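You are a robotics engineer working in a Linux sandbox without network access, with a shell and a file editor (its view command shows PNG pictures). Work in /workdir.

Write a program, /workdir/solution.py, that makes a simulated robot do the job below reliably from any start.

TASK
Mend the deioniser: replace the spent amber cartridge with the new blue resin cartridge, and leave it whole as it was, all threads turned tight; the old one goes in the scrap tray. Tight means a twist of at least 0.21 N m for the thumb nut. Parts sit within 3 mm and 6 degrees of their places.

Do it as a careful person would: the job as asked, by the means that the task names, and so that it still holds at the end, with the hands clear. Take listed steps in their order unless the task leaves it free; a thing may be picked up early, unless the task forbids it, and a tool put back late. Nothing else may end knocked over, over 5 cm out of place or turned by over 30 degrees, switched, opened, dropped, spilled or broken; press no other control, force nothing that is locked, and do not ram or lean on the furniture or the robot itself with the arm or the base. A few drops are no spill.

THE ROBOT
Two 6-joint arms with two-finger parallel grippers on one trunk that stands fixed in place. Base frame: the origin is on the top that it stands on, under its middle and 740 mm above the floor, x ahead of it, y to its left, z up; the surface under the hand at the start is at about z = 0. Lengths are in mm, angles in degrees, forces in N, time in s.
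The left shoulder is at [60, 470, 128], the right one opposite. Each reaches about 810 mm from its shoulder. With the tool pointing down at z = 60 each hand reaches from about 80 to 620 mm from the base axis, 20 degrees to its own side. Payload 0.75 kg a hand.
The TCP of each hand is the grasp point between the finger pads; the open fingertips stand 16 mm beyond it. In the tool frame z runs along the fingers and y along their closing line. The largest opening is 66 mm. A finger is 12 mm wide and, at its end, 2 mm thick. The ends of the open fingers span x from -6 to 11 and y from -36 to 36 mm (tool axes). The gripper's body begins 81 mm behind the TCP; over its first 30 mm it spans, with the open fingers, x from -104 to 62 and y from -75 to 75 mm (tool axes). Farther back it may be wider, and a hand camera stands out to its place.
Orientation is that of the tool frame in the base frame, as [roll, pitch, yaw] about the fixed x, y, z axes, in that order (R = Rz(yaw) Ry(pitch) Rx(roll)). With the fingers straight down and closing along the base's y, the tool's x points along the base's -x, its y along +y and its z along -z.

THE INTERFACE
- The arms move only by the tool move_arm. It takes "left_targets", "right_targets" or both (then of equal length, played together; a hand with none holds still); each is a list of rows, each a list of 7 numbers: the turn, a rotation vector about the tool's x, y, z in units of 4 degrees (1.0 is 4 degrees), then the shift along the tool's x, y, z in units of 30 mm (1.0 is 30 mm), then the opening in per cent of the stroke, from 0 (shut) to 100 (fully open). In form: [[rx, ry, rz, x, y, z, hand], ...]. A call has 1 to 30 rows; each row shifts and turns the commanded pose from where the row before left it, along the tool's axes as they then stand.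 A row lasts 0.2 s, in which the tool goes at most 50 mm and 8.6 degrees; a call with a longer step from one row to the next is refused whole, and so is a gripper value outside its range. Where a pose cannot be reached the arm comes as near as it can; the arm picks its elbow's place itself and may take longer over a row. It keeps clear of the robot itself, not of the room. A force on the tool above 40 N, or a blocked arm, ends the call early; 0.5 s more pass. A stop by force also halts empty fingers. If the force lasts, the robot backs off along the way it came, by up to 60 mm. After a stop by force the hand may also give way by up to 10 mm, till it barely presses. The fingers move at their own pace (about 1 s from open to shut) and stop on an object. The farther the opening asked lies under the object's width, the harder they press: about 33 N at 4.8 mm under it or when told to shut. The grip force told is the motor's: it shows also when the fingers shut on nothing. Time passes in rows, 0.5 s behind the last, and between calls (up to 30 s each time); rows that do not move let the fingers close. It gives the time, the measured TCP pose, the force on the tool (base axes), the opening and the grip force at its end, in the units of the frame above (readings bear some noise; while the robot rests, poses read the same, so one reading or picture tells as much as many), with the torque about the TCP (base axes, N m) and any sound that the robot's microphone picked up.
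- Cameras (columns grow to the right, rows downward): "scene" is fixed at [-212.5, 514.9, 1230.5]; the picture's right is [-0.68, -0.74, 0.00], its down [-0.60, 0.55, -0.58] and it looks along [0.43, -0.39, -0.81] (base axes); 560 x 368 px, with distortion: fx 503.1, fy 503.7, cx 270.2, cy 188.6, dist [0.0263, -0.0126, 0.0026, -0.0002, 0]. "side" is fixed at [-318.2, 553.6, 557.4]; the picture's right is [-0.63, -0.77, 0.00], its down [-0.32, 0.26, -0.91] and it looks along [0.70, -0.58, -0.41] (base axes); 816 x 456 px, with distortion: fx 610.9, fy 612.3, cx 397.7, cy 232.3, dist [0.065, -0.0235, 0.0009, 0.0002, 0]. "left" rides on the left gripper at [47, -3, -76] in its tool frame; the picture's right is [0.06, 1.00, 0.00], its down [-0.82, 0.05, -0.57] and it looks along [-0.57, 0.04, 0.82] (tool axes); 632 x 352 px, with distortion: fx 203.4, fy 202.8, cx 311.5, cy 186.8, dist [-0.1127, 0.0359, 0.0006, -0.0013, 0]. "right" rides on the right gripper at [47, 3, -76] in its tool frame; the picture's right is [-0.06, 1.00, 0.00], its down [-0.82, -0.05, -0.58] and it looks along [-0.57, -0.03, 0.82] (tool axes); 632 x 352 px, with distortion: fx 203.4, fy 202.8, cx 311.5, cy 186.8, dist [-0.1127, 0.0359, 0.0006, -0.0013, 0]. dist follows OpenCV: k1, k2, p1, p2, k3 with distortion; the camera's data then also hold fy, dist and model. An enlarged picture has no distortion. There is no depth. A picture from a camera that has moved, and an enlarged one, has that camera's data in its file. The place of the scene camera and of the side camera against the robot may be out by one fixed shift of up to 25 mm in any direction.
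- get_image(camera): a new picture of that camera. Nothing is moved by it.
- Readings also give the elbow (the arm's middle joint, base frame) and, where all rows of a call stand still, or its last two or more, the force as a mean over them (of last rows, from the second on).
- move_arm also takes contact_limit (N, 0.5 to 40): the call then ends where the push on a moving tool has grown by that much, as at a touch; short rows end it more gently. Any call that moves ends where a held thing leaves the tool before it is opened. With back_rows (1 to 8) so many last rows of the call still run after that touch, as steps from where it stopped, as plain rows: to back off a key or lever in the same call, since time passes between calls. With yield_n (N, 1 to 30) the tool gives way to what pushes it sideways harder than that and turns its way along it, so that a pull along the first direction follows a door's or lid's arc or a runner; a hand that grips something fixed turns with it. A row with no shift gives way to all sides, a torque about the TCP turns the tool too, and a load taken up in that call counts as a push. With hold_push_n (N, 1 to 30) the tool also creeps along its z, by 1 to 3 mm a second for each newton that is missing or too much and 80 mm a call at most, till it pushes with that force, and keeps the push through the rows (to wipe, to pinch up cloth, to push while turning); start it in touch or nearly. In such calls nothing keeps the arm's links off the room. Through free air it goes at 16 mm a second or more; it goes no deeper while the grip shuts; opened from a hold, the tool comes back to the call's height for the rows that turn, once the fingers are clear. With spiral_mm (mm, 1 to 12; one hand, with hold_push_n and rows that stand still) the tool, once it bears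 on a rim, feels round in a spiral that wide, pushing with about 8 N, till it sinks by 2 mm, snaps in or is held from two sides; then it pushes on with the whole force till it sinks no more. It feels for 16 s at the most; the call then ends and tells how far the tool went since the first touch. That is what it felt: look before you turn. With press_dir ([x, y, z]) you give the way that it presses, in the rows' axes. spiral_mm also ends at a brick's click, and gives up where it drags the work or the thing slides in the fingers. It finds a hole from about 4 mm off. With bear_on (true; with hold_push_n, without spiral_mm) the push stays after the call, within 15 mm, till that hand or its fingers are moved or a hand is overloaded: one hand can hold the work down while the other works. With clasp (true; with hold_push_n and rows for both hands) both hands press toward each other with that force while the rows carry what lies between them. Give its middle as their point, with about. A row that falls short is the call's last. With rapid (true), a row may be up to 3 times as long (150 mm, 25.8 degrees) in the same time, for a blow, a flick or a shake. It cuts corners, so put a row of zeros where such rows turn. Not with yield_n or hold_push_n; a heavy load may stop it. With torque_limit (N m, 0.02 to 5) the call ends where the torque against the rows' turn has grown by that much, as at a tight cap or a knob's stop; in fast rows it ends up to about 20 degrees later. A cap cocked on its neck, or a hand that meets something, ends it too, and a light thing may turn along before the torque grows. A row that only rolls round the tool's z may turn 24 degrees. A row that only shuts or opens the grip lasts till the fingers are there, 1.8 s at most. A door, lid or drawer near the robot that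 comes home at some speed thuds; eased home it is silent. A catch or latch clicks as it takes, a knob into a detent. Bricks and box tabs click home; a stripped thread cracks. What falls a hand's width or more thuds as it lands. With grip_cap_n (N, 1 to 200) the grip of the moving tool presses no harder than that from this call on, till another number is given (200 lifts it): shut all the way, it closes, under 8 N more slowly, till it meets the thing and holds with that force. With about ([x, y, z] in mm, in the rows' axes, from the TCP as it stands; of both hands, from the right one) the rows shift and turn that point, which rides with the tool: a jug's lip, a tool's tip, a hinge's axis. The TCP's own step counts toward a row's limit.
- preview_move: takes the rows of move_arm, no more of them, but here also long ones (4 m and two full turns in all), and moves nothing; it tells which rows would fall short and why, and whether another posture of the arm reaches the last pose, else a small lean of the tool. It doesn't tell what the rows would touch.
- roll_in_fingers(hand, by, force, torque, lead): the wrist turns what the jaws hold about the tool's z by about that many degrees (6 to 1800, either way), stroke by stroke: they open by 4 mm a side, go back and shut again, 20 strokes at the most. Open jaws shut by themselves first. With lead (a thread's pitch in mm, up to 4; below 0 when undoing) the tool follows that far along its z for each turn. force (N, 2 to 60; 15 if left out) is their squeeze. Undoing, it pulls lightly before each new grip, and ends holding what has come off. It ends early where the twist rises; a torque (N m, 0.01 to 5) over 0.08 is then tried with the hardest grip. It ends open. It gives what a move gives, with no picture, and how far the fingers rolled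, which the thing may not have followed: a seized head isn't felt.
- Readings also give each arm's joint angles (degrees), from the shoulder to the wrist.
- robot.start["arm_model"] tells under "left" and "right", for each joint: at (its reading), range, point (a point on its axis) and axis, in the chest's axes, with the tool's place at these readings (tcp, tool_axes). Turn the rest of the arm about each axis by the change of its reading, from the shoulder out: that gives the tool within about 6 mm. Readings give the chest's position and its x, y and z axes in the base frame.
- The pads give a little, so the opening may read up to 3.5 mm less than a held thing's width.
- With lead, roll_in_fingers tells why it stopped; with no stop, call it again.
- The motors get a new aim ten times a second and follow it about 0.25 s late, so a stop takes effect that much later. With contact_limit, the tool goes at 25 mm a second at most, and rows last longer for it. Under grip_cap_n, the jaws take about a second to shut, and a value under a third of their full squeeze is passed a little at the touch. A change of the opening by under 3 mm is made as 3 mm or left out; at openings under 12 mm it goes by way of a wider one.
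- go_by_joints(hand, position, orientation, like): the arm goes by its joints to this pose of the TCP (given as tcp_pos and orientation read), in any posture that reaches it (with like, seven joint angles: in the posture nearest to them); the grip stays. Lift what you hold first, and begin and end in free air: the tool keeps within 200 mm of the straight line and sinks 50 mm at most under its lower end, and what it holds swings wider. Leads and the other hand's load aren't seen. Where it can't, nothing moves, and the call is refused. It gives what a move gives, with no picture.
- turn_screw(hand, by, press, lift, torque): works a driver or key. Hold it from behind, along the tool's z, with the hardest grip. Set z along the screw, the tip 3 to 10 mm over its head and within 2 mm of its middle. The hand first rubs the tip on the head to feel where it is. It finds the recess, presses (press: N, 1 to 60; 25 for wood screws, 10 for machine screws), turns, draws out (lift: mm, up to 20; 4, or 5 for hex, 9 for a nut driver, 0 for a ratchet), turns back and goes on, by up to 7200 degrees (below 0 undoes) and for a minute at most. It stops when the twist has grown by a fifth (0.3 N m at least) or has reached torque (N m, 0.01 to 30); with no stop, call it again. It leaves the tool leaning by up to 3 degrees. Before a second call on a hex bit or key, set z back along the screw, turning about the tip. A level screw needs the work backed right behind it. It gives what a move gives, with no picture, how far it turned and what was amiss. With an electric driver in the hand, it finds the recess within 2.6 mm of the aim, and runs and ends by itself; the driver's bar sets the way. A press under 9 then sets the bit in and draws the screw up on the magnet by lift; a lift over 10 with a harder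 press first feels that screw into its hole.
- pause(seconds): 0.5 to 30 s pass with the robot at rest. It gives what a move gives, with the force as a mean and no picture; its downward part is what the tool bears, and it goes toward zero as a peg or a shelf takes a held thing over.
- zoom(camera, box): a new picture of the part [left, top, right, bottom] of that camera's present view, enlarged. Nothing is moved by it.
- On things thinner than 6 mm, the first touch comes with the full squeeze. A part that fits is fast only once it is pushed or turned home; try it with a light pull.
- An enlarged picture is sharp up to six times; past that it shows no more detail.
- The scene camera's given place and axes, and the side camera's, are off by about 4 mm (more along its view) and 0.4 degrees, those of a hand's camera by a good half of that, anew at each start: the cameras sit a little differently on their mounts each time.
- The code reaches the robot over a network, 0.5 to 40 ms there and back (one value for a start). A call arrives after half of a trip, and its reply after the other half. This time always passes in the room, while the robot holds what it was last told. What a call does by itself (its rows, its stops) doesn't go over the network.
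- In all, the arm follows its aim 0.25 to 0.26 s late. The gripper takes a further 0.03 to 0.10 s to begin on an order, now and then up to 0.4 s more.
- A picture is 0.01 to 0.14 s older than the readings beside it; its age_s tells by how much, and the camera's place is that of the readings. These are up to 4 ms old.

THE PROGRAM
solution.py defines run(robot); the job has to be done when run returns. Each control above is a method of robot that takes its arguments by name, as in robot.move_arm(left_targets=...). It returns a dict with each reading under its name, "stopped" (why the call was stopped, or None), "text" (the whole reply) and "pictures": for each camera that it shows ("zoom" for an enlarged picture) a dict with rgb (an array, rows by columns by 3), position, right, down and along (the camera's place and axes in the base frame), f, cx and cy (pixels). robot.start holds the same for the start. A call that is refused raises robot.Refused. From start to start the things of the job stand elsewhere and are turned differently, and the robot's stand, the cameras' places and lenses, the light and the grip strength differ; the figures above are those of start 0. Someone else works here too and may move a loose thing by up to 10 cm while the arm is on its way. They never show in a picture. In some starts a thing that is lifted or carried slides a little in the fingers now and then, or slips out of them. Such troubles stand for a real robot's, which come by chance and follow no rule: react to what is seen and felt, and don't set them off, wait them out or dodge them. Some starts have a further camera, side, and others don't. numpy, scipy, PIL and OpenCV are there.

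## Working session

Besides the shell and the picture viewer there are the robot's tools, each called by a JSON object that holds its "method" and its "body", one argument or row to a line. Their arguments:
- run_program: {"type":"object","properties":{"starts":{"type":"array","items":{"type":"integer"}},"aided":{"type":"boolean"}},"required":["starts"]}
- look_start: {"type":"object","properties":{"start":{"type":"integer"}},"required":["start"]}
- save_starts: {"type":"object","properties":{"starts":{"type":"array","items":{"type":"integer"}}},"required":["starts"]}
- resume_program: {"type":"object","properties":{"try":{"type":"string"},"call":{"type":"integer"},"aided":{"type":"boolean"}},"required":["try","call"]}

Start 0 reads:
t: 0.0
left_tcp_pos: [293.6, 298.7, 320.1]
left_orientation: [179.4, -0.8, 179.8]
left_wrist_force: [-1.2, 0.4, -0.4]
left_wrist_torque: [-0.02, -0.02, 0.01]
left_grip_width: 66.0
left_gripper_force: 0.1
left_joint angles: [36.2, -10.1, 0.0, 83.4, 0.0, 107.7, 36.0]
left_elbow: [65.1, 465.8, 434.0]
right_tcp_pos: [300.2, -469.9, 324.4]
right_orientation: [-179.9, -1.0, -179.9]
right_wrist_force: [0.5, -0.1, -0.1]
right_wrist_torque: [0.02, 0.01, 0.0]
right_grip_width: 66.0
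right_gripper_force: 0.0
right_joint angles: [0.1, -19.0, 0.0, 91.0, -0.1, 109.0, 0.0]
right_elbow: [18.0, -469.8, 431.0]
chest position: [0.0, -0.1, 128.0]
chest axes: [[1.0, 0.0, 0.0], [0.0, 1.0, 0.0], [0.0, 0.0, 1.0]]
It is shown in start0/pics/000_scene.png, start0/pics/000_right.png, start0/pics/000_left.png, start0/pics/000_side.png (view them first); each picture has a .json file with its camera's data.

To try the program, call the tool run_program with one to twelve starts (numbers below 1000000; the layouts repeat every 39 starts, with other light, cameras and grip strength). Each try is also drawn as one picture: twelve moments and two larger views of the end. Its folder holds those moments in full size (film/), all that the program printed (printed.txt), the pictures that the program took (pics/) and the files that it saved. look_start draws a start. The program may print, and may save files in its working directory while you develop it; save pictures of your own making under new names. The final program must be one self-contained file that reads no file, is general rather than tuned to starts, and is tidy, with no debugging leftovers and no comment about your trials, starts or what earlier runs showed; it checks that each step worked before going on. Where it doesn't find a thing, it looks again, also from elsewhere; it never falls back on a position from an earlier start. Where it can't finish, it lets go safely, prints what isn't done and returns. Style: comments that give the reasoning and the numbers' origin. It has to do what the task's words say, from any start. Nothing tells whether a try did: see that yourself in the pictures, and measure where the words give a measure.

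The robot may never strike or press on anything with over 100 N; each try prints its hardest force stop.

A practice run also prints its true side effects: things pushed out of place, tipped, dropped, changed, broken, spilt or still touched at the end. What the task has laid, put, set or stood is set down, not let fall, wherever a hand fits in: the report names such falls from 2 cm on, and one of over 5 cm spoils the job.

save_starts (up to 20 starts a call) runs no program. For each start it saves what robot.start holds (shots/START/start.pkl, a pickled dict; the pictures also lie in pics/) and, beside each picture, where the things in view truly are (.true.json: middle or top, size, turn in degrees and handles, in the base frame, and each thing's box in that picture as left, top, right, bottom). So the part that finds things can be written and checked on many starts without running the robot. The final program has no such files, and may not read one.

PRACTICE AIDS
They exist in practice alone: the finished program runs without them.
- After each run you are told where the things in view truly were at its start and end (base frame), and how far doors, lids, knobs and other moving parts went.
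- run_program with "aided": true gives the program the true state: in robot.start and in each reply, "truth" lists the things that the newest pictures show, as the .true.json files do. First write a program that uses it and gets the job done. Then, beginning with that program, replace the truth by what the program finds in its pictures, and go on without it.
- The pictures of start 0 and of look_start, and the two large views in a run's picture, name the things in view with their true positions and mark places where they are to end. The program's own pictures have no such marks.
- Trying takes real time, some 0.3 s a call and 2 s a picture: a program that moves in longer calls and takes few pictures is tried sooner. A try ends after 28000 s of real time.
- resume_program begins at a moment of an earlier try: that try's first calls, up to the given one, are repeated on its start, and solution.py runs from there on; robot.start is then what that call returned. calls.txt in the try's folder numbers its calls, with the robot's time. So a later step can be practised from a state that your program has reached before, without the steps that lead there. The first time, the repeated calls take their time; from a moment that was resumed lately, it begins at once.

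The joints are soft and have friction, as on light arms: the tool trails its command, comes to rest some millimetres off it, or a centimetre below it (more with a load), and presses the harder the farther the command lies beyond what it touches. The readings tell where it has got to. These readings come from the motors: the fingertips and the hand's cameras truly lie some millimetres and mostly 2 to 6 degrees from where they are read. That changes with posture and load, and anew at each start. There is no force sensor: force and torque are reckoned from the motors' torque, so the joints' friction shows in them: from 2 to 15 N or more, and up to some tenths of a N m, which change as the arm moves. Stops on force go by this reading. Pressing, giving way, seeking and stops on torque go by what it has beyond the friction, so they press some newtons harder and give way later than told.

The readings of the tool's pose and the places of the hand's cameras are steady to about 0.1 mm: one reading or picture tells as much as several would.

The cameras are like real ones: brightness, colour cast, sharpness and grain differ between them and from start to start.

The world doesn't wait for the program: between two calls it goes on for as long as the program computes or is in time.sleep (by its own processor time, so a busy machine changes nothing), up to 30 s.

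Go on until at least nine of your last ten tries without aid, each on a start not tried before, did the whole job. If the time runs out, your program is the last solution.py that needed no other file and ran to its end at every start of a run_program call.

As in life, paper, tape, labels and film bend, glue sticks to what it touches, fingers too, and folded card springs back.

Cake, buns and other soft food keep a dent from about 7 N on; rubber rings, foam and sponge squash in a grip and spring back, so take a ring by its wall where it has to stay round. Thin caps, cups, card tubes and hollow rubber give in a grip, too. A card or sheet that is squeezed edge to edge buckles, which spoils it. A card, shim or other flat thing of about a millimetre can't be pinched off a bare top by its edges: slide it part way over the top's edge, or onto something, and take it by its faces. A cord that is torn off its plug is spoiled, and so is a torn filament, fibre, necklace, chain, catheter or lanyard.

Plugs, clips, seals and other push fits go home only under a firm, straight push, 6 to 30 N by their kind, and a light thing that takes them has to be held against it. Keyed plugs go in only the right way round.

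```bash
cd /workdir; ls -laR . | head -60; cat start0/pics/*.json | head -150; nproc; free -g; python3 -c "import cv2, scipy, numpy; print(cv2.__version__, scipy.__version__, numpy.__version__)"
```

```text
.:
total 16
drwxr-xr-x  4 agent agent 4096 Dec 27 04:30 .
drwxr-xr-x 22 root  root  4096 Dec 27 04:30 ..
drwxr-xr-x  2 agent agent 4096 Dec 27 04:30 pics
drwxr-xr-x  3 agent agent 4096 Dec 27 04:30 start0

./pics:
total 8
drwxr-xr-x 2 agent agent 4096 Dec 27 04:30 .
drwxr-xr-x 4 agent agent 4096 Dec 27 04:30 ..

./start0:
total 12
drwxr-xr-x 3 agent agent 4096 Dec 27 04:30 .
drwxr-xr-x 4 agent agent 4096 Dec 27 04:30 ..
drwxr-xr-x 2 agent agent 4096 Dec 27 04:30 pics

./start0/pics:
total 1456
drwxr-xr-x 2 agent agent   4096 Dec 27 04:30 .
drwxr-xr-x 3 agent agent   4096 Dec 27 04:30 ..
-rw-r--r-- 1 agent agent    273 Jan  1  1970 000_left.json
-rw-r--r-- 1 agent agent 327660 Jan  1  1970 000_left.png
-rw-r--r-- 1 agent agent    277 Jan  1  1970 000_right.json
-rw-r--r-- 1 agent agent 283540 Jan  1  1970 000_right.png
-rw-r--r-- 1 agent agent    277 Jan  1  1970 000_scene.json
-rw-r--r-- 1 agent agent 291814 Jan  1  1970 000_scene.png
-rw-r--r-- 1 agent agent    273 Jan  1  1970 000_side.json
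-rw-r--r-- 1 agent agent 555585 Jan  1  1970 000_side.png
{"position": [248.1, 295.5, 396.3], "right": [-0.0571, 0.9983, 0.0123], "down": [0.8249, 0.0402, 0.564], "along": [0.5625, 0.0424, -0.8258], "f": 203.4, "cx": 311.5, "cy": 186.8, "fy": 202.8, "dist": [-0.1127, 0.0359, 0.0006, -0.0013, 0], "model": "radial", "age_s": 0.069}{"position": [253.7, -467.4, 401.0], "right": [0.0585, 0.9983, -0.0021], "down": [0.8261, -0.0472, 0.5615], "along": [0.5605, -0.0347, -0.8274], "f": 203.4, "cx": 311.5, "cy": 186.8, "fy": 202.8, "dist": [-0.1127, 0.0359, 0.0006, -0.0013, 0], "model": "radial", "age_s": 0.089}{"position": [-212.5, 514.9, 1230.5], "right": [-0.6774, -0.7356, 0.0], "down": [-0.5991, 0.5517, -0.5802], "along": [0.4268, -0.3931, -0.8144], "f": 503.1, "cx": 270.2, "cy": 188.6, "fy": 503.7, "dist": [0.0263, -0.0126, 0.0026, -0.0002, 0], "model": "radial", "age_s": 0.098}{"position": [-318.2, 553.6, 557.4], "right": [-0.6332, -0.774, 0.0], "down": [-0.3198, 0.2616, -0.9106], "along": [0.7049, -0.5766, -0.4132], "f": 610.9, "cx": 397.7, "cy": 232.3, "fy": 612.3, "dist": [0.065, -0.0235, 0.0009, 0.0002, 0], "model": "radial", "age_s": 0.084}2
               total        used        free      shared  buff/cache   available
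Mem:               3           0           3           0           0           3
Swap:              0           0           0
4.12.0 1.16.1 2.3.5
```

View /workdir/start0/pics/000_scene.png

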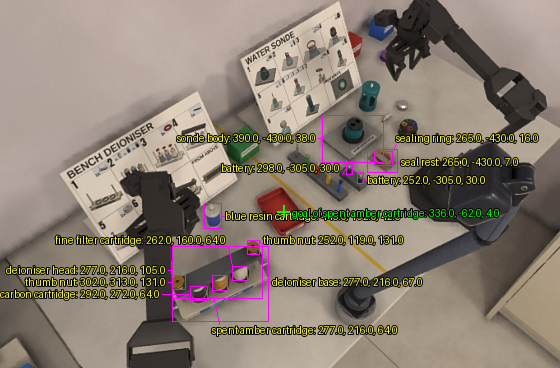

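View /workdir/start0/pics/000_side.png

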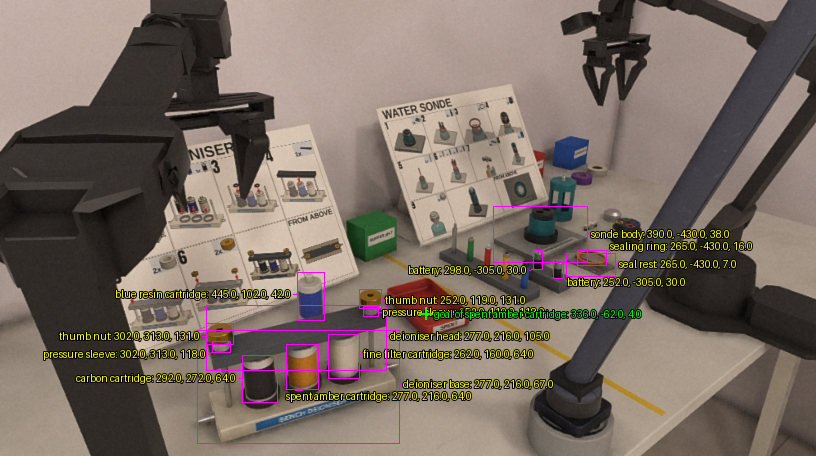

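View /workdir/start0/pics/000_left.png

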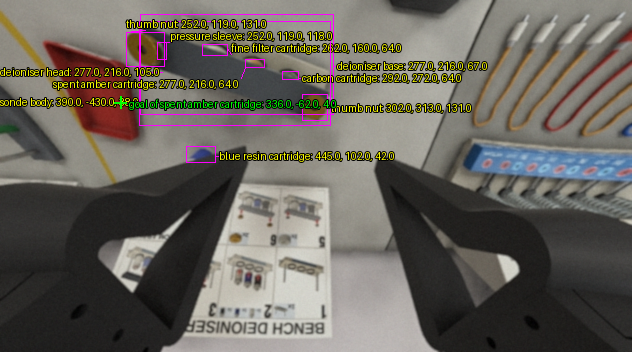

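View /workdir/start0/pics/000_right.png

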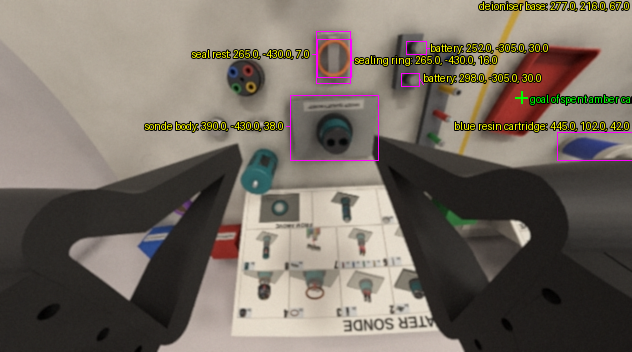

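{"method": "save_starts", "body": {
  "starts": [0,1,2,3,4,5,6,7,8,9,10,11,12,13,14,15,16,17,18,19]
}}

```text
shots/0: start.pkl, pics/000_scene.true.json, pics/000_right.true.json, pics/000_left.true.json, pics/000_side.true.json
shots/1: start.pkl, pics/000_scene.true.json, pics/000_right.true.json, pics/000_left.true.json, pics/000_side.true.json
shots/2: start.pkl, pics/000_scene.true.json, pics/000_right.true.json, pics/000_left.true.json, pics/000_side.true.json
shots/3: start.pkl, pics/000_scene.true.json, pics/000_right.true.json, pics/000_left.true.json, pics/000_side.true.json
shots/4: start.pkl, pics/000_scene.true.json, pics/000_right.true.json, pics/000_left.true.json, pics/000_side.true.json
shots/5: start.pkl, pics/000_scene.true.json, pics/000_right.true.json, pics/000_left.true.json, pics/000_side.true.json
shots/6: start.pkl, pics/000_scene.true.json, pics/000_right.true.json, pics/000_left.true.json, pics/000_side.true.json
shots/7: start.pkl, pics/000_scene.true.json, pics/000_right.true.json, pics/000_left.true.json, pics/000_side.true.json
shots/8: start.pkl, pics/000_scene.true.json, pics/000_right.true.json, pics/000_left.true.json, pics/000_side.true.json
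shots/9: start.pkl, pics/000_scene.true.json, pics/000_right.true.json, pics/000_left.true.json, pics/000_side.true.json
shots/10: start.pkl, pics/000_scene.true.json, pics/000_right.true.json, pics/000_left.true.json, pics/000_side.true.json
shots/11: start.pkl, pics/000_scene.true.json, pics/000_right.true.json, pics/000_left.true.json, pics/000_side.true.json
shots/12: start.pkl, pics/000_scene.true.json, pics/000_right.true.json, pics/000_left.true.json, pics/000_side.true.json
shots/13: start.pkl, pics/000_scene.true.json, pics/000_right.true.json, pics/000_left.true.json, pics/000_side.true.json
shots/14: start.pkl, pics/000_scene.true.json, pics/000_right.true.json, pics/000_left.true.json, pics/000_side.true.json
shots/15: start.pkl, pics/000_scene.true.json, pics/000_right.true.json, pics/000_left.true.json, pics/000_side.true.json
shots/16: start.pkl, pics/000_scene.true.json, pics/000_right.true.json, pics/000_left.true.json, pics/000_side.true.json
shots/17: start.pkl, pics/000_scene.true.json, pics/000_right.true.json, pics/000_left.true.json, pics/000_side.true.json
shots/18: start.pkl, pics/000_scene.true.json, pics/000_right.true.json, pics/000_left.true.json, pics/000_side.true.json
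shots/19: start.pkl, pics/000_scene.true.json, pics/000_right.true.json, pics/000_left.true.json, pics/000_side.true.json
```

{"method": "save_starts", "body": {
  "starts": [20,21,22,23,24,25,26,27,28,29,30,31,32,33,34,35,36,37,38]
}}

```text
shots/20: start.pkl, pics/000_scene.true.json, pics/000_right.true.json, pics/000_left.true.json, pics/000_side.true.json
shots/21: start.pkl, pics/000_scene.true.json, pics/000_right.true.json, pics/000_left.true.json, pics/000_side.true.json
shots/22: start.pkl, pics/000_scene.true.json, pics/000_right.true.json, pics/000_left.true.json, pics/000_side.true.json
shots/23: start.pkl, pics/000_scene.true.json, pics/000_right.true.json, pics/000_left.true.json, pics/000_side.true.json
shots/24: start.pkl, pics/000_scene.true.json, pics/000_right.true.json, pics/000_left.true.json, pics/000_side.true.json
shots/25: start.pkl, pics/000_scene.true.json, pics/000_right.true.json, pics/000_left.true.json, pics/000_side.true.json
shots/26: start.pkl, pics/000_scene.true.json, pics/000_right.true.json, pics/000_left.true.json, pics/000_side.true.json
shots/27: start.pkl, pics/000_scene.true.json, pics/000_right.true.json, pics/000_left.true.json, pics/000_side.true.json
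shots/28: start.pkl, pics/000_scene.true.json, pics/000_right.true.json, pics/000_left.true.json, pics/000_side.true.json
shots/29: start.pkl, pics/000_scene.true.json, pics/000_right.true.json, pics/000_left.true.json, pics/000_side.true.json
shots/30: start.pkl, pics/000_scene.true.json, pics/000_right.true.json, pics/000_left.true.json, pics/000_side.true.json
shots/31: start.pkl, pics/000_scene.true.json, pics/000_right.true.json, pics/000_left.true.json, pics/000_side.true.json
shots/32: start.pkl, pics/000_scene.true.json, pics/000_right.true.json, pics/000_left.true.json, pics/000_side.true.json
shots/33: start.pkl, pics/000_scene.true.json, pics/000_right.true.json, pics/000_left.true.json, pics/000_side.true.json
shots/34: start.pkl, pics/000_scene.true.json, pics/000_right.true.json, pics/000_left.true.json, pics/000_side.true.json
shots/35: start.pkl, pics/000_scene.true.json, pics/000_right.true.json, pics/000_left.true.json, pics/000_side.true.json
shots/36: start.pkl, pics/000_scene.true.json, pics/000_right.true.json, pics/000_left.true.json, pics/000_side.true.json
shots/37: start.pkl, pics/000_scene.true.json, pics/000_right.true.json, pics/000_left.true.json, pics/000_side.true.json
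shots/38: start.pkl, pics/000_scene.true.json, pics/000_right.true.json, pics/000_left.true.json, pics/000_side.true.json
```

```bash
cd /workdir; ls -R shots/0 shots/1; cat shots/0/pics/000_scene.true.json; python3 -c "
import pickle
s=pickle.load(open('shots/0/start.pkl','rb'))
for k,v in s.items():
    if k=='pictures':
        for c,p in v.items(): print(c,{a:(b if a!='rgb' else b.shape) for a,b in p.items()})
    else: print(k,':',v)
"
```

```text
shots/0:
pics
start.pkl

shots/0/pics:
000_left.json
000_left.png
000_left.true.json
000_right.json
000_right.png
000_right.true.json
000_scene.json
000_scene.png
000_scene.true.json
000_side.json
000_side.png
000_side.true.json

shots/1:
pics
start.pkl

shots/1/pics:
000_left.json
000_left.png
000_left.true.json
000_right.json
000_right.png
000_right.true.json
000_scene.json
000_scene.png
000_scene.true.json
000_side.json
000_side.png
000_side.true.json
{"time_s": 0.0, "things": [{"name": "deioniser base", "centre": [277.0, 216.0, 67.0], "size": [282.0, 84.0, 134.0], "yaw": -105.0, "tilt": 0, "foot_top_z": [0.0, 134.0], "box": [172, 246, 268, 321]}, {"name": "carbon cartridge", "centre": [292.0, 272.0, 64.0], "size": [40.0, 40.0, 84.0], "yaw": -105.0, "tilt": 0, "foot_top_z": [22.0, 106.0], "box": [190, 286, 207, 300]}, {"name": "blue resin cartridge", "centre": [445.0, 102.0, 42.0], "size": [40.0, 40.0, 84.0], "yaw": -34.0, "tilt": 0, "foot_top_z": [0.0, 84.0], "box": [204, 203, 221, 228]}, {"name": "fine filter cartridge", "centre": [262.0, 160.0, 64.0], "size": [40.0, 40.0, 84.0], "yaw": -105.0, "tilt": 0, "foot_top_z": [22.0, 106.0], "box": [232, 266, 247, 280]}, {"name": "deioniser head", "centre": [277.0, 216.0, 105.0], "size": [230.0, 42.0, 16.0], "yaw": -105.0, "tilt": 0, "foot_top_z": [97.0, 113.0], "box": [172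, 246, 262, 298]}, {"name": "pressure sleeve", "centre": [302.0, 313.0, 118.0], "size": [19.0, 19.0, 10.0], "yaw": -105.0, "tilt": 0, "foot_top_z": [113.0, 123.0]}, {"name": "pressure sleeve", "centre": [252.0, 119.0, 118.0], "size": [19.0, 19.0, 10.0], "yaw": -105.0, "tilt": 0, "foot_top_z": [113.0, 123.0]}, {"name": "thumb nut", "centre": [302.0, 313.0, 131.0], "size": [29.0, 29.0, 16.0], "yaw": -105.0, "tilt": 0, "foot_top_z": [123.0, 139.0], "box": [172, 275, 185, 289]}, {"name": "thumb nut", "centre": [252.0, 119.0, 131.0], "size": [29.0, 29.0, 16.0], "yaw": -105.0, "tilt": 0, "foot_top_z": [123.0, 139.0], "box": [247, 240, 259, 254]}, {"name": "spent amber cartridge", "centre": [277.0, 216.0, 64.0], "size": [40.0, 40.0, 84.0], "yaw": -105.0, "tilt": 0, "foot_top_z": [22.0, 106.0], "box": [212, 275, 227, 290]}, {"name": "spent tray", "top": [336.0, -62.0, 4.0], "size": [84.0, 134.0], "yaw": -101.0}, {"name": "sealing ring", "centre": [265.0, -430.0, 16.0], "size": [53.0, 53.0, 4.0], "yaw": -90.0, "tilt": 0, "foot_top_z": [14.0, 18.0], "box": [374, 151, 392, 165]}, {"name": "sonde body", "centre": [390.0, -430.0, 38.0], "size": [160.0, 120.0, 76.0], "yaw": -90.0, "tilt": 0, "foot_top_z": [0.0, 76.0], "box": [322, 115, 383, 162]}, {"name": "seal rest", "centre": [265.0, -430.0, 7.0], "size": [52.0, 76.0, 14.0], "yaw": -90.0, "tilt": 0, "foot_top_z": [0.0, 14.0], "box": [367, 149, 397, 172]}, {"name": "battery", "centre": [298.0, -305.0, 30.0], "size": [14.0, 14.0, 50.0], "yaw": -90.0, "tilt": 0, "foot_top_z": [5.0, 55.0], "box": [346, 163, 352, 174]}, {"name": "battery", "centre": [252.0, -305.0, 30.0], "size": [14.0, 14.0, 50.0], "yaw": -90.0, "tilt": 0, "foot_top_z": [5.0, 55.0], "box": [357, 172, 363, 183]}]}stopped : None
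text : t: 0.0
left_tcp_pos: [293.6, 298.7, 320.1]
left_orientation: [179.4, -0.8, 179.8]
left_wrist_force: [-1.2, 0.4, -0.4]
left_wrist_torque: [-0.02, -0.02, 0.01]
left_grip_width: 66.0
left_gripper_force: 0.1
left_joint angles: [36.2, -10.1, 0.0, 83.4, 0.0, 107.7, 36.0]
left_elbow: [65.1, 465.8, 434.0]
right_tcp_pos: [300.2, -469.9, 324.4]
right_orientation: [-179.9, -1.0, -179.9]
right_wrist_force: [0.5, -0.1, -0.1]
right_wrist_torque: [0.02, 0.01, 0.0]
right_grip_width: 66.0
right_gripper_force: 0.0
right_joint angles: [0.1, -19.0, 0.0, 91.0, -0.1, 109.0, 0.0]
right_elbow: [18.0, -469.8, 431.0]
chest position: [0.0, -0.1, 128.0]
chest axes: [[1.0, 0.0, 0.0], [0.0, 1.0, 0.0], [0.0, 0.0, 1.0]]
t : 0.0
left_tcp_pos : [293.6, 298.7, 320.1]
left_orientation : [179.4, -0.8, 179.8]
left_wrist_force : [-1.2, 0.4, -0.4]
left_wrist_torque : [-0.02, -0.02, 0.01]
left_grip_width : 66.0
left_gripper_force : 0.1
left_joint angles : [36.2, -10.1, 0.0, 83.4, 0.0, 107.7, 36.0]
left_elbow : [65.1, 465.8, 434.0]
right_tcp_pos : [300.2, -469.9, 324.4]
right_orientation : [-179.9, -1.0, -179.9]
right_wrist_force : [0.5, -0.1, -0.1]
right_wrist_torque : [0.02, 0.01, 0.0]
right_grip_width : 66.0
right_gripper_force : 0.0
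right_joint angles : [0.1, -19.0, 0.0, 91.0, -0.1, 109.0, 0.0]
right_elbow : [18.0, -469.8, 431.0]
chest position : [0.0, -0.1, 128.0]
chest axes : [[1.0, 0.0, 0.0], [0.0, 1.0, 0.0], [0.0, 0.0, 1.0]]
scene {'position': array([-212.5,  514.9, 1230.5]), 'right': array([-0.6774, -0.7356,  0.    ]), 'down': array([-0.5991,  0.5517, -0.5802]), 'along': array([ 0.4268, -0.3931, -0.8144]), 'f': 503.1, 'cx': 270.2, 'cy': 188.6, 'fy': 503.7, 'dist': array([ 0.0263, -0.0126,  0.0026, -0.0002,  0.    ]), 'model': 'radial', 'age_s': 0.098, 'rgb': (368, 560, 3)}
right {'position': array([ 253.7, -467.4,  401. ]), 'right': array([ 0.0585,  0.9983, -0.0021]), 'down': array([ 0.8261, -0.0472,  0.5615]), 'along': array([ 0.5605, -0.0347, -0.8274]), 'f': 203.4, 'cx': 311.5, 'cy': 186.8, 'fy': 202.8, 'dist': array([-0.1127,  0.0359,  0.0006, -0.0013,  0.    ]), 'model': 'radial', 'age_s': 0.089, 'rgb': (352, 632, 3)}
left {'position': array([248.1, 295.5, 396.3]), 'right': array([-0.0571,  0.9983,  0.0123]), 'down': array([0.8249, 0.0402, 0.564 ]), 'along': array([ 0.5625,  0.0424, -0.8258]), 'f': 203.4, 'cx': 311.5, 'cy': 186.8, 'fy': 202.8, 'dist': array([-0.1127,  0.0359,  0.0006, -0.0013,  0.    ]), 'model': 'radial', 'age_s': 0.069, 'rgb': (352, 632, 3)}
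side {'position': array([-318.2,  553.6,  557.4]), 'right': array([-0.6332, -0.774 ,  0.    ]), 'down': array([-0.3198,  0.2616, -0.9106]), 'along': array([ 0.7049, -0.5766, -0.4132]), 'f': 610.9, 'cx': 397.7, 'cy': 232.3, 'fy': 612.3, 'dist': array([ 0.065 , -0.0235,  0.0009,  0.0002,  0.    ]), 'model': 'radial', 'age_s': 0.084, 'rgb': (456, 816, 3)}
arm_model : {'left': {'at': [36.24, -10.1, 0.0, 83.45, 0.0, 107.73, 36.04], 'range': [[-175.0, 175.0], [-104.0, 70.0], [0.0, 0.0], [2.0, 178.0], [-175.0, 175.0], [-105.0, 126.0], [-175.0, 175.0]], 'point': [[60.0, 470.0, -48.0], [60.0, 470.0, 0.0], [60.0, 470.0, 0.0], [64.9, 466.4, 305.8], [219.4, 353.2, 363.1], [296.7, 296.5, 391.8], [295.1, 297.7, 287.1]], 'axis': [[0.0, 0.0, -1.0], [0.5912, 0.8065, 0.0], [0.0, 0.0, 0.0], [0.5912, 0.8065, 0.0], [-0.7727, 0.5664, -0.2865], [0.5912, 0.8065, 0.0], [0.0153, -0.0112, 0.9998]], 'slides': [False, False, False, False, False, False, False], 'tcp': [293.7, 298.7, 192.1], 'tool_axes': [[-0.9999, 0.0026, 0.0145], [0.0028, 0.9999, 0.0111], [-0.0145, 0.0112, -0.9998]]}, 'right': {'at': [0.12, -19.05, 0.0, 91.0, -0.1, 109.04, -0.04], 'range': [[-175.0, 175.0], [-104.0, 70.0], [0.0, 0.0], [2.0, 178.0], [-175.0, 175.0], [-105.0, 126.0], [-175.0, 175.0]], 'point': [[60.0, -470.0, -48.0], [60.0, -470.0, 0.0], [60.0, -470.0, 0.0], [18.4, -470.1, 303.0], [208.6, -469.7, 365.0], [303.6, -469.5, 396.0], [301.8, -469.7, 291.2]], 'axis': [[0.0, 0.0, 1.0], [-0.002, 1.0, 0.0], [0.0, 0.0, 0.0], [-0.002, 1.0, 0.0], [0.9508, 0.0019, 0.3097], [-0.0015, 1.0, -0.0017], [-0.0174, -0.0017, -0.9998]], 'slides': [False, False, False, False, False, False, False], 'tcp': [300.2, -469.9, 196.3], 'tool_axes': [[-0.9999, -0.0013, 0.0166], [-0.0013, 1.0, -0.0017], [-0.0166, -0.0017, -0.9999]]}}
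```

```bash
cd /workdir; cat > ls_starts.py <<'E'
import json,glob,pickle,numpy as np
for s in range(39):
    T={}
    allt=[]
    for f in sorted(glob.glob(f'shots/{s}/pics/*.true.json')):
        for t in json.load(open(f))['things']:
            key=(t['name'],tuple(t.get('centre',t.get('top'))))
            T[key]=t
    st=pickle.load(open(f'shots/{s}/start.pkl','rb'))
    def g(n): return [(t.get('centre',t.get('top')),t['yaw']) for k,t in T.items() if k[0]==n]
    print(s,'base',g('deioniser base'),'amber',g('spent amber cartridge'),'blue',g('blue resin cartridge'),'tray',g('spent tray'), 'cams',list(st['pictures']), 'L',st['left_tcp_pos'],'R',st['right_tcp_pos'], st['chest position'])
    if s<40: print('     ',sorted(set(k[0] for k in T)-{'deioniser base','spent amber cartridge','blue resin cartridge','spent tray','thumb nut','pressure sleeve','deioniser head','carbon cartridge','fine filter cartridge'}))
E
python3 ls_starts.py
```

```text
0 base [([277.0, 216.0, 67.0], -105.0)] amber [([277.0, 216.0, 64.0], -105.0)] blue [([445.0, 102.0, 42.0], -34.0)] tray [([336.0, -62.0, 4.0], -101.0)] cams ['scene', 'right', 'left', 'side'] L [293.6, 298.7, 320.1] R [300.2, -469.9, 324.4] [0.0, -0.1, 128.0]
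      ['battery', 'seal rest', 'sealing ring', 'sonde body']
1 base [([280.0, 141.0, 67.0], -47.0)] amber [([280.0, 141.0, 64.0], -47.0)] blue [([217.0, 317.0, 42.0], 41.0)] tray [([215.0, -99.0, 4.0], -101.0)] cams ['scene', 'right', 'left', 'side'] L [343.8, 430.8, 335.0] R [300.3, -469.9, 324.3] [-0.1, 0.0, 128.0]
      ['battery', 'seal rest', 'sealing ring', 'sonde body']
2 base [([261.0, 217.0, 67.0], -104.0)] amber [([261.0, 217.0, 64.0], -104.0)] blue [([428.0, 161.0, 42.0], 33.0)] tray [([297.0, -72.0, 4.0], -123.0)] cams ['scene', 'right', 'left', 'side'] L [249.9, 336.2, 358.9] R [300.5, -469.8, 324.0] [0.1, -0.2, 128.2]
      ['battery', 'seal rest', 'sealing ring', 'sonde body']
3 base [([286.0, 176.0, 67.0], -52.0)] amber [([286.0, 176.0, 64.0], -52.0)] blue [([405.0, 391.0, 42.0], -1.0)] tray [([177.0, -56.0, 4.0], 121.0)] cams ['scene', 'right', 'left', 'side'] L [374.8, 390.3, 288.1] R [300.3, -469.0, 324.1] [-0.1, -0.1, 127.8]
      ['battery', 'seal rest', 'sealing ring', 'sonde body']
4 base [([266.0, 258.0, 67.0], -171.0)] amber [([266.0, 258.0, 64.0], -171.0)] blue [([291.0, 432.0, 42.0], 71.0)] tray [([331.0, 8.0, 4.0], -105.0)] cams ['scene', 'right', 'left', 'side'] L [253.3, 334.1, 367.9] R [300.1, -470.4, 324.0] [-0.1, -0.1, 128.0]
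      ['battery', 'seal rest', 'sealing ring', 'sonde body']
5 base [([193.0, 173.0, 67.0], -30.0)] amber [([193.0, 173.0, 64.0], -30.0)] blue [([414.0, 352.0, 42.0], 103.0)] tray [([402.0, -50.0, 4.0], -73.0)] cams ['scene', 'right', 'left', 'side'] L [270.1, 321.0, 364.9] R [300.0, -470.7, 323.8] [-0.1, -0.0, 127.8]
      ['battery', 'seal rest', 'sealing ring', 'sonde body']
6 base [([205.0, 205.0, 67.0], -109.0)] amber [([205.0, 205.0, 64.0], -109.0)] blue [([372.0, 330.0, 42.0], 122.0)] tray [([216.0, -51.0, 4.0], -127.0)] cams ['scene', 'right', 'left', 'side'] L [228.3, 351.7, 379.6] R [300.2, -469.6, 324.4] [0.1, -0.1, 128.1]
      ['battery', 'seal rest', 'sealing ring', 'sonde body']
7 base [([406.0, 203.0, 67.0], -93.0)] amber [([406.0, 203.0, 64.0], -93.0)] blue [([227.0, 318.0, 42.0], -30.0)] tray [([419.0, -45.0, 4.0], -122.0)] cams ['scene', 'right', 'left', 'side'] L [358.0, 400.9, 287.8] R [300.5, -469.7, 324.4] [0.1, 0.0, 127.9]
      ['battery', 'leaflet', 'seal rest', 'sealing ring', 'sonde body']
8 base [([232.0, 155.0, 67.0], -32.0)] amber [([232.0, 155.0, 64.0], -32.0)] blue [([362.0, 356.0, 42.0], 90.0)] tray [([317.0, -106.0, 4.0], -84.0)] cams ['scene', 'right', 'left', 'side'] L [283.8, 308.6, 344.8] R [300.3, -469.9, 324.3] [-0.1, -0.1, 128.1]
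      ['battery', 'seal rest', 'sealing ring', 'sonde body']
9 base [([389.0, 251.0, 67.0], -85.0)] amber [([389.0, 251.0, 64.0], -85.0)] blue [([196.0, 263.0, 42.0], 147.0)] tray [([301.0, 34.0, 4.0], 99.0)] cams ['scene', 'right', 'left', 'side'] L [291.7, 301.0, 353.3] R [300.2, -470.3, 323.9] [0.0, -0.1, 128.1]
      ['battery', 'seal rest', 'sealing ring', 'sonde body']
10 base [([297.0, 137.0, 67.0], -131.0)] amber [([297.0, 137.0, 64.0], -131.0)] blue [([409.0, 414.0, 42.0], 128.0)] tray [([311.0, -116.0, 4.0], -111.0)] cams ['scene', 'right', 'left', 'side'] L [320.5, 269.6, 287.8] R [300.2, -470.1, 323.9] [-0.1, -0.0, 127.9]
      ['battery', 'leaflet', 'seal rest', 'sealing ring', 'sonde body']
11 base [([277.0, 161.0, 67.0], -58.0)] amber [([277.0, 161.0, 64.0], -58.0)] blue [([448.0, 443.0, 42.0], -102.0)] tray [([226.0, -88.0, 4.0], -60.0)] cams ['scene', 'right', 'left', 'side'] L [306.5, 335.2, 288.8] R [300.4, -470.0, 324.0] [-0.0, -0.0, 128.0]
      ['battery', 'seal rest', 'sealing ring', 'sonde body']
12 base [([228.0, 239.0, 67.0], -91.0)] amber [([228.0, 239.0, 64.0], -91.0)] blue [([420.0, 160.0, 42.0], 27.0)] tray [([321.0, 19.0, 4.0], -94.0)] cams ['scene', 'right', 'left', 'side'] L [320.1, 495.5, 320.3] R [300.0, -469.2, 323.8] [0.1, -0.1, 127.8]
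      ['battery', 'seal rest', 'sealing ring', 'sonde body']
13 base [([222.0, 188.0, 67.0], -102.0)] amber [([222.0, 188.0, 64.0], -102.0)] blue [([338.0, 291.0, 42.0], 80.0)] tray [([418.0, 55.0, 4.0], -82.0)] cams ['scene', 'right', 'left', 'side'] L [332.7, 424.2, 310.3] R [300.5, -469.7, 324.4] [0.0, -0.1, 128.1]
      ['battery', 'seal rest', 'sealing ring', 'sonde body']
14 base [([323.0, 138.0, 67.0], -71.0)] amber [([323.0, 138.0, 64.0], -71.0)] blue [([338.0, 331.0, 42.0], -47.0)] tray [([343.0, -81.0, 4.0], -97.0)] cams ['scene', 'right', 'left', 'side'] L [322.0, 267.9, 288.1] R [300.5, -471.2, 324.2] [-0.1, -0.1, 127.9]
      ['battery', 'seal rest', 'sealing ring', 'sonde body']
15 base [([205.0, 219.0, 67.0], -67.0)] amber [([205.0, 219.0, 64.0], -67.0)] blue [([414.0, 342.0, 42.0], -2.0)] tray [([305.0, -48.0, 4.0], -109.0)] cams ['scene', 'right', 'left', 'side'] L [287.1, 344.1, 288.4] R [300.1, -470.1, 324.2] [0.0, 0.2, 127.9]
      ['battery', 'seal rest', 'sealing ring', 'sonde body']
16 base [([333.0, 127.0, 67.0], -54.0)] amber [([333.0, 127.0, 64.0], -54.0)] blue [([340.0, 324.0, 42.0], -133.0)] tray [([408.0, -86.0, 4.0], -89.0)] cams ['scene', 'right', 'left', 'side'] L [282.8, 214.2, 286.9] R [282.7, -54.2, 285.7] [-0.0, -0.0, 128.0]
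      ['acidity probe', 'leaflet', 'oxygen probe', 'scrap tray', 'turbidity probe']
17 base [([358.0, 193.0, 67.0], -91.0)] amber [([358.0, 193.0, 64.0], -91.0)] blue [([214.0, 174.0, 42.0], 93.0)] tray [([352.0, -45.0, 4.0], 116.0)] cams ['scene', 'right', 'left', 'side'] L [335.7, 321.4, 308.8] R [300.4, -470.5, 324.2] [-0.1, -0.0, 128.0]
      ['battery', 'seal rest', 'sealing ring', 'sonde body']
18 base [([285.0, 239.0, 67.0], -159.0)] amber [([285.0, 239.0, 64.0], -159.0)] blue [([455.0, 438.0, 42.0], 41.0)] tray [([358.0, -38.0, 4.0], -86.0)] cams ['scene', 'right', 'left', 'side'] L [317.4, 433.2, 324.3] R [300.0, -469.2, 323.9] [-0.1, 0.1, 128.1]
      ['battery', 'seal rest', 'sealing ring', 'sonde body']
19 base [([170.0, 250.0, 67.0], -68.0)] amber [([170.0, 250.0, 64.0], -68.0)] blue [([328.0, 252.0, 42.0], -52.0)] tray [([243.0, 32.0, 4.0], -82.0)] cams ['scene', 'right', 'left', 'side'] L [315.1, 461.5, 288.6] R [300.3, -469.4, 323.9] [-0.0, -0.0, 128.0]
      ['battery', 'seal rest', 'sealing ring', 'sonde body']
20 base [([211.0, 190.0, 67.0], -63.0)] amber [([211.0, 190.0, 64.0], -63.0)] blue [([386.0, 227.0, 42.0], 178.0)] tray [([298.0, -50.0, 4.0], -104.0)] cams ['scene', 'right', 'left', 'side'] L [311.2, 393.9, 288.9] R [300.5, -469.8, 324.3] [-0.2, -0.1, 127.7]
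      ['battery', 'seal rest', 'sealing ring', 'sonde body']
21 base [([210.0, 217.0, 67.0], -80.0)] amber [([210.0, 217.0, 64.0], -80.0)] blue [([340.0, 143.0, 42.0], -128.0)] tray [([313.0, -76.0, 4.0], -60.0)] cams ['scene', 'right', 'left', 'side'] L [290.2, 302.8, 355.7] R [300.6, -470.4, 324.3] [0.2, -0.0, 128.1]
      ['battery', 'seal rest', 'sealing ring', 'sonde body']
22 base [([206.0, 176.0, 67.0], -51.0)] amber [([206.0, 176.0, 64.0], -51.0)] blue [([410.0, 335.0, 42.0], 95.0)] tray [([349.0, -44.0, 4.0], 79.0)] cams ['scene', 'right', 'left', 'side'] L [355.9, 447.7, 288.2] R [300.5, -470.1, 324.1] [0.1, -0.1, 128.2]
      ['battery', 'cartridge seal', 'seal rest', 'sealing ring', 'sonde body']
23 base [([150.0, 121.0, 67.0], -107.0)] amber [([150.0, 121.0, 64.0], -107.0)] blue [([326.0, 278.0, 42.0], -9.0)] tray [([342.0, 64.0, 4.0], -155.0)] cams ['scene', 'right', 'left', 'side'] L [385.2, 416.2, 288.2] R [300.3, -470.2, 324.2] [-0.1, 0.0, 128.0]
      ['battery', 'seal rest', 'sealing ring', 'sonde body']
24 base [([204.0, 273.0, 67.0], -88.0)] amber [([204.0, 273.0, 64.0], -88.0)] blue [([329.0, 247.0, 42.0], 16.0)] tray [([189.0, 28.0, 4.0], 53.0)] cams ['scene', 'right', 'left', 'side'] L [295.7, 429.5, 288.4] R [300.0, -470.1, 324.0] [0.0, 0.1, 128.0]
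      ['battery', 'seal rest', 'sealing ring', 'sonde body']
25 base [([219.0, 152.0, 67.0], -87.0)] amber [([219.0, 152.0, 64.0], -87.0)] blue [([280.0, 390.0, 42.0], 61.0)] tray [([276.0, -123.0, 4.0], -82.0)] cams ['scene', 'right', 'left', 'side'] L [275.2, 377.5, 317.3] R [300.4, -469.9, 324.5] [-0.3, -0.1, 128.1]
      ['battery', 'leaflet', 'seal rest', 'sealing ring', 'sonde body']
26 base [([214.0, 224.0, 67.0], -136.0)] amber [([214.0, 224.0, 64.0], -136.0)] blue [([390.0, 232.0, 42.0], 31.0)] tray [([232.0, -65.0, 4.0], -86.0)] cams ['scene', 'right', 'left', 'side'] L [375.4, 402.6, 287.9] R [300.4, -470.0, 323.8] [0.1, -0.1, 128.2]
      ['battery', 'seal rest', 'sealing ring', 'sonde body']
27 base [([354.0, 353.0, 67.0], -87.0)] amber [([354.0, 353.0, 64.0], -87.0)] blue [([257.0, 314.0, 42.0], 50.0)] tray [([202.0, 70.0, 4.0], -143.0)] cams ['scene', 'right', 'left', 'side'] L [283.9, 365.5, 288.6] R [300.3, -469.6, 323.9] [-0.0, 0.1, 128.1]
      ['battery', 'seal rest', 'sealing ring', 'sonde body']
28 base [([236.0, 199.0, 67.0], -44.0)] amber [([236.0, 199.0, 64.0], -44.0)] blue [([301.0, 425.0, 42.0], 121.0)] tray [([326.0, -80.0, 4.0], -21.0)] cams ['scene', 'right', 'left', 'side'] L [344.8, 441.1, 339.5] R [300.2, -469.8, 323.8] [-0.0, -0.0, 128.1]
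      ['battery', 'seal rest', 'sealing ring', 'sonde body']
29 base [([170.0, 152.0, 67.0], -112.0)] amber [([170.0, 152.0, 64.0], -112.0)] blue [([331.0, 158.0, 42.0], 138.0)] tray [([366.0, 31.0, 4.0], 124.0)] cams ['scene', 'right', 'left', 'side'] L [324.5, 383.2, 288.8] R [300.5, -470.9, 323.9] [-0.0, -0.1, 128.0]
      ['battery', 'seal rest', 'sealing ring', 'sonde body']
30 base [([413.0, 181.0, 67.0], -88.0)] amber [([413.0, 181.0, 64.0], -88.0)] blue [([303.0, 136.0, 42.0], 34.0)] tray [([240.0, -35.0, 4.0], -122.0)] cams ['scene', 'right', 'left', 'side'] L [302.6, 290.0, 318.3] R [300.5, -470.1, 324.2] [0.2, -0.0, 128.1]
      ['battery', 'seal rest', 'sealing ring', 'sonde body']
31 base [([311.0, 345.0, 67.0], -101.0)] amber [([311.0, 345.0, 64.0], -101.0)] blue [([431.0, 122.0, 42.0], -146.0)] tray [([323.0, 35.0, 4.0], -14.0)] cams ['scene', 'right', 'left', 'side'] L [339.4, 406.0, 288.5] R [300.4, -470.1, 323.7] [-0.1, -0.0, 127.9]
      ['battery', 'seal rest', 'sealing ring', 'sonde body']
32 base [([328.0, 147.0, 67.0], -94.0)] amber [([328.0, 147.0, 64.0], -94.0)] blue [([206.0, 255.0, 42.0], 3.0)] tray [([242.0, -95.0, 4.0], -100.0)] cams ['scene', 'right', 'left', 'side'] L [281.7, 309.9, 351.5] R [300.5, -469.9, 324.2] [-0.1, -0.1, 128.0]
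      ['battery', 'seal rest', 'sealing ring', 'sonde body']
33 base [([316.0, 161.0, 67.0], -91.0)] amber [([316.0, 161.0, 64.0], -91.0)] blue [([211.0, 44.0, 42.0], -170.0)] tray [([182.0, -98.0, 4.0], -83.0)] cams ['scene', 'right', 'left', 'side'] L [326.0, 262.5, 287.7] R [284.9, -41.6, 285.3] [0.1, -0.0, 128.0]
      ['acidity probe', 'leaflet', 'oxygen probe', 'scrap tray', 'turbidity probe']
34 base [([289.0, 145.0, 67.0], -61.0)] amber [([289.0, 145.0, 64.0], -61.0)] blue [([266.0, 335.0, 42.0], 85.0)] tray [([335.0, -106.0, 4.0], -90.0)] cams ['scene', 'right', 'left', 'side'] L [325.3, 263.8, 287.8] R [300.5, -469.9, 324.1] [-0.0, -0.1, 128.1]
      ['battery', 'seal rest', 'sealing ring', 'sonde body']
35 base [([198.0, 290.0, 67.0], -101.0)] amber [([198.0, 290.0, 64.0], -101.0)] blue [([380.0, 187.0, 42.0], 78.0)] tray [([327.0, 38.0, 4.0], 111.0)] cams ['scene', 'right', 'left', 'side'] L [311.1, 421.2, 288.9] R [300.4, -470.0, 323.7] [-0.0, 0.0, 128.0]
      ['battery', 'leaflet', 'seal rest', 'sealing ring', 'sonde body']
36 base [([253.0, 209.0, 67.0], -116.0)] amber [([253.0, 209.0, 64.0], -116.0)] blue [([422.0, 219.0, 42.0], 168.0)] tray [([356.0, -31.0, 4.0], 83.0)] cams ['scene', 'right', 'left', 'side'] L [261.7, 401.8, 380.1] R [300.4, -470.4, 324.5] [-0.0, 0.1, 128.0]
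      ['battery', 'seal rest', 'sealing ring', 'sonde body']
37 base [([178.0, 277.0, 67.0], -106.0)] amber [([178.0, 277.0, 64.0], -106.0)] blue [([318.0, 195.0, 42.0], -47.0)] tray [([159.0, 2.0, 4.0], 115.0)] cams ['scene', 'right', 'left', 'side'] L [316.0, 448.3, 350.2] R [300.6, -469.7, 324.3] [0.1, 0.0, 128.0]
      ['battery', 'seal rest', 'sealing ring', 'sonde body']
38 base [([341.0, 152.0, 67.0], -119.0)] amber [([341.0, 152.0, 64.0], -119.0)] blue [([237.0, 359.0, 42.0], -58.0)] tray [([354.0, -93.0, 4.0], -98.0)] cams ['scene', 'right', 'left', 'side'] L [318.3, 332.6, 288.5] R [300.3, -469.8, 324.5] [-0.0, -0.1, 128.1]
      ['battery', 'seal rest', 'sealing ring', 'sonde body']
```

```bash
cd /workdir; cat > mont.py <<'E'
import sys,pickle,numpy as np,cv2
cam=sys.argv[1]; ss=[int(a) for a in sys.argv[3:]]
ims=[]
for s in ss:
    st=pickle.load(open(f'shots/{s}/start.pkl','rb'))
    if cam not in st['pictures']: continue
    im=st['pictures'][cam]['rgb'][:,:,::-1].copy()
    cv2.putText(im,f'{s} {im.shape[1]}x{im.shape[0]}',(5,20),0,0.7,(0,0,255),2)
    c=np.zeros((400,640,3),np.uint8); k=min(640/im.shape[1],400/im.shape[0]); im=cv2.resize(im,None,fx=k,fy=k)
    c[:im.shape[0],:im.shape[1]]=im[:400,:640]; ims.append(c)
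while len(ims)%3: ims.append(np.zeros_like(ims[0]))
cv2.imwrite(sys.argv[2],np.vstack([np.hstack(ims[i:i+3]) for i in range(0,len(ims),3)]))
E
mkdir -p v; python3 mont.py scene v/m1.png 0 1 2 3 4 5 6 7 8 9 10 11
```

```text
(no output)
```

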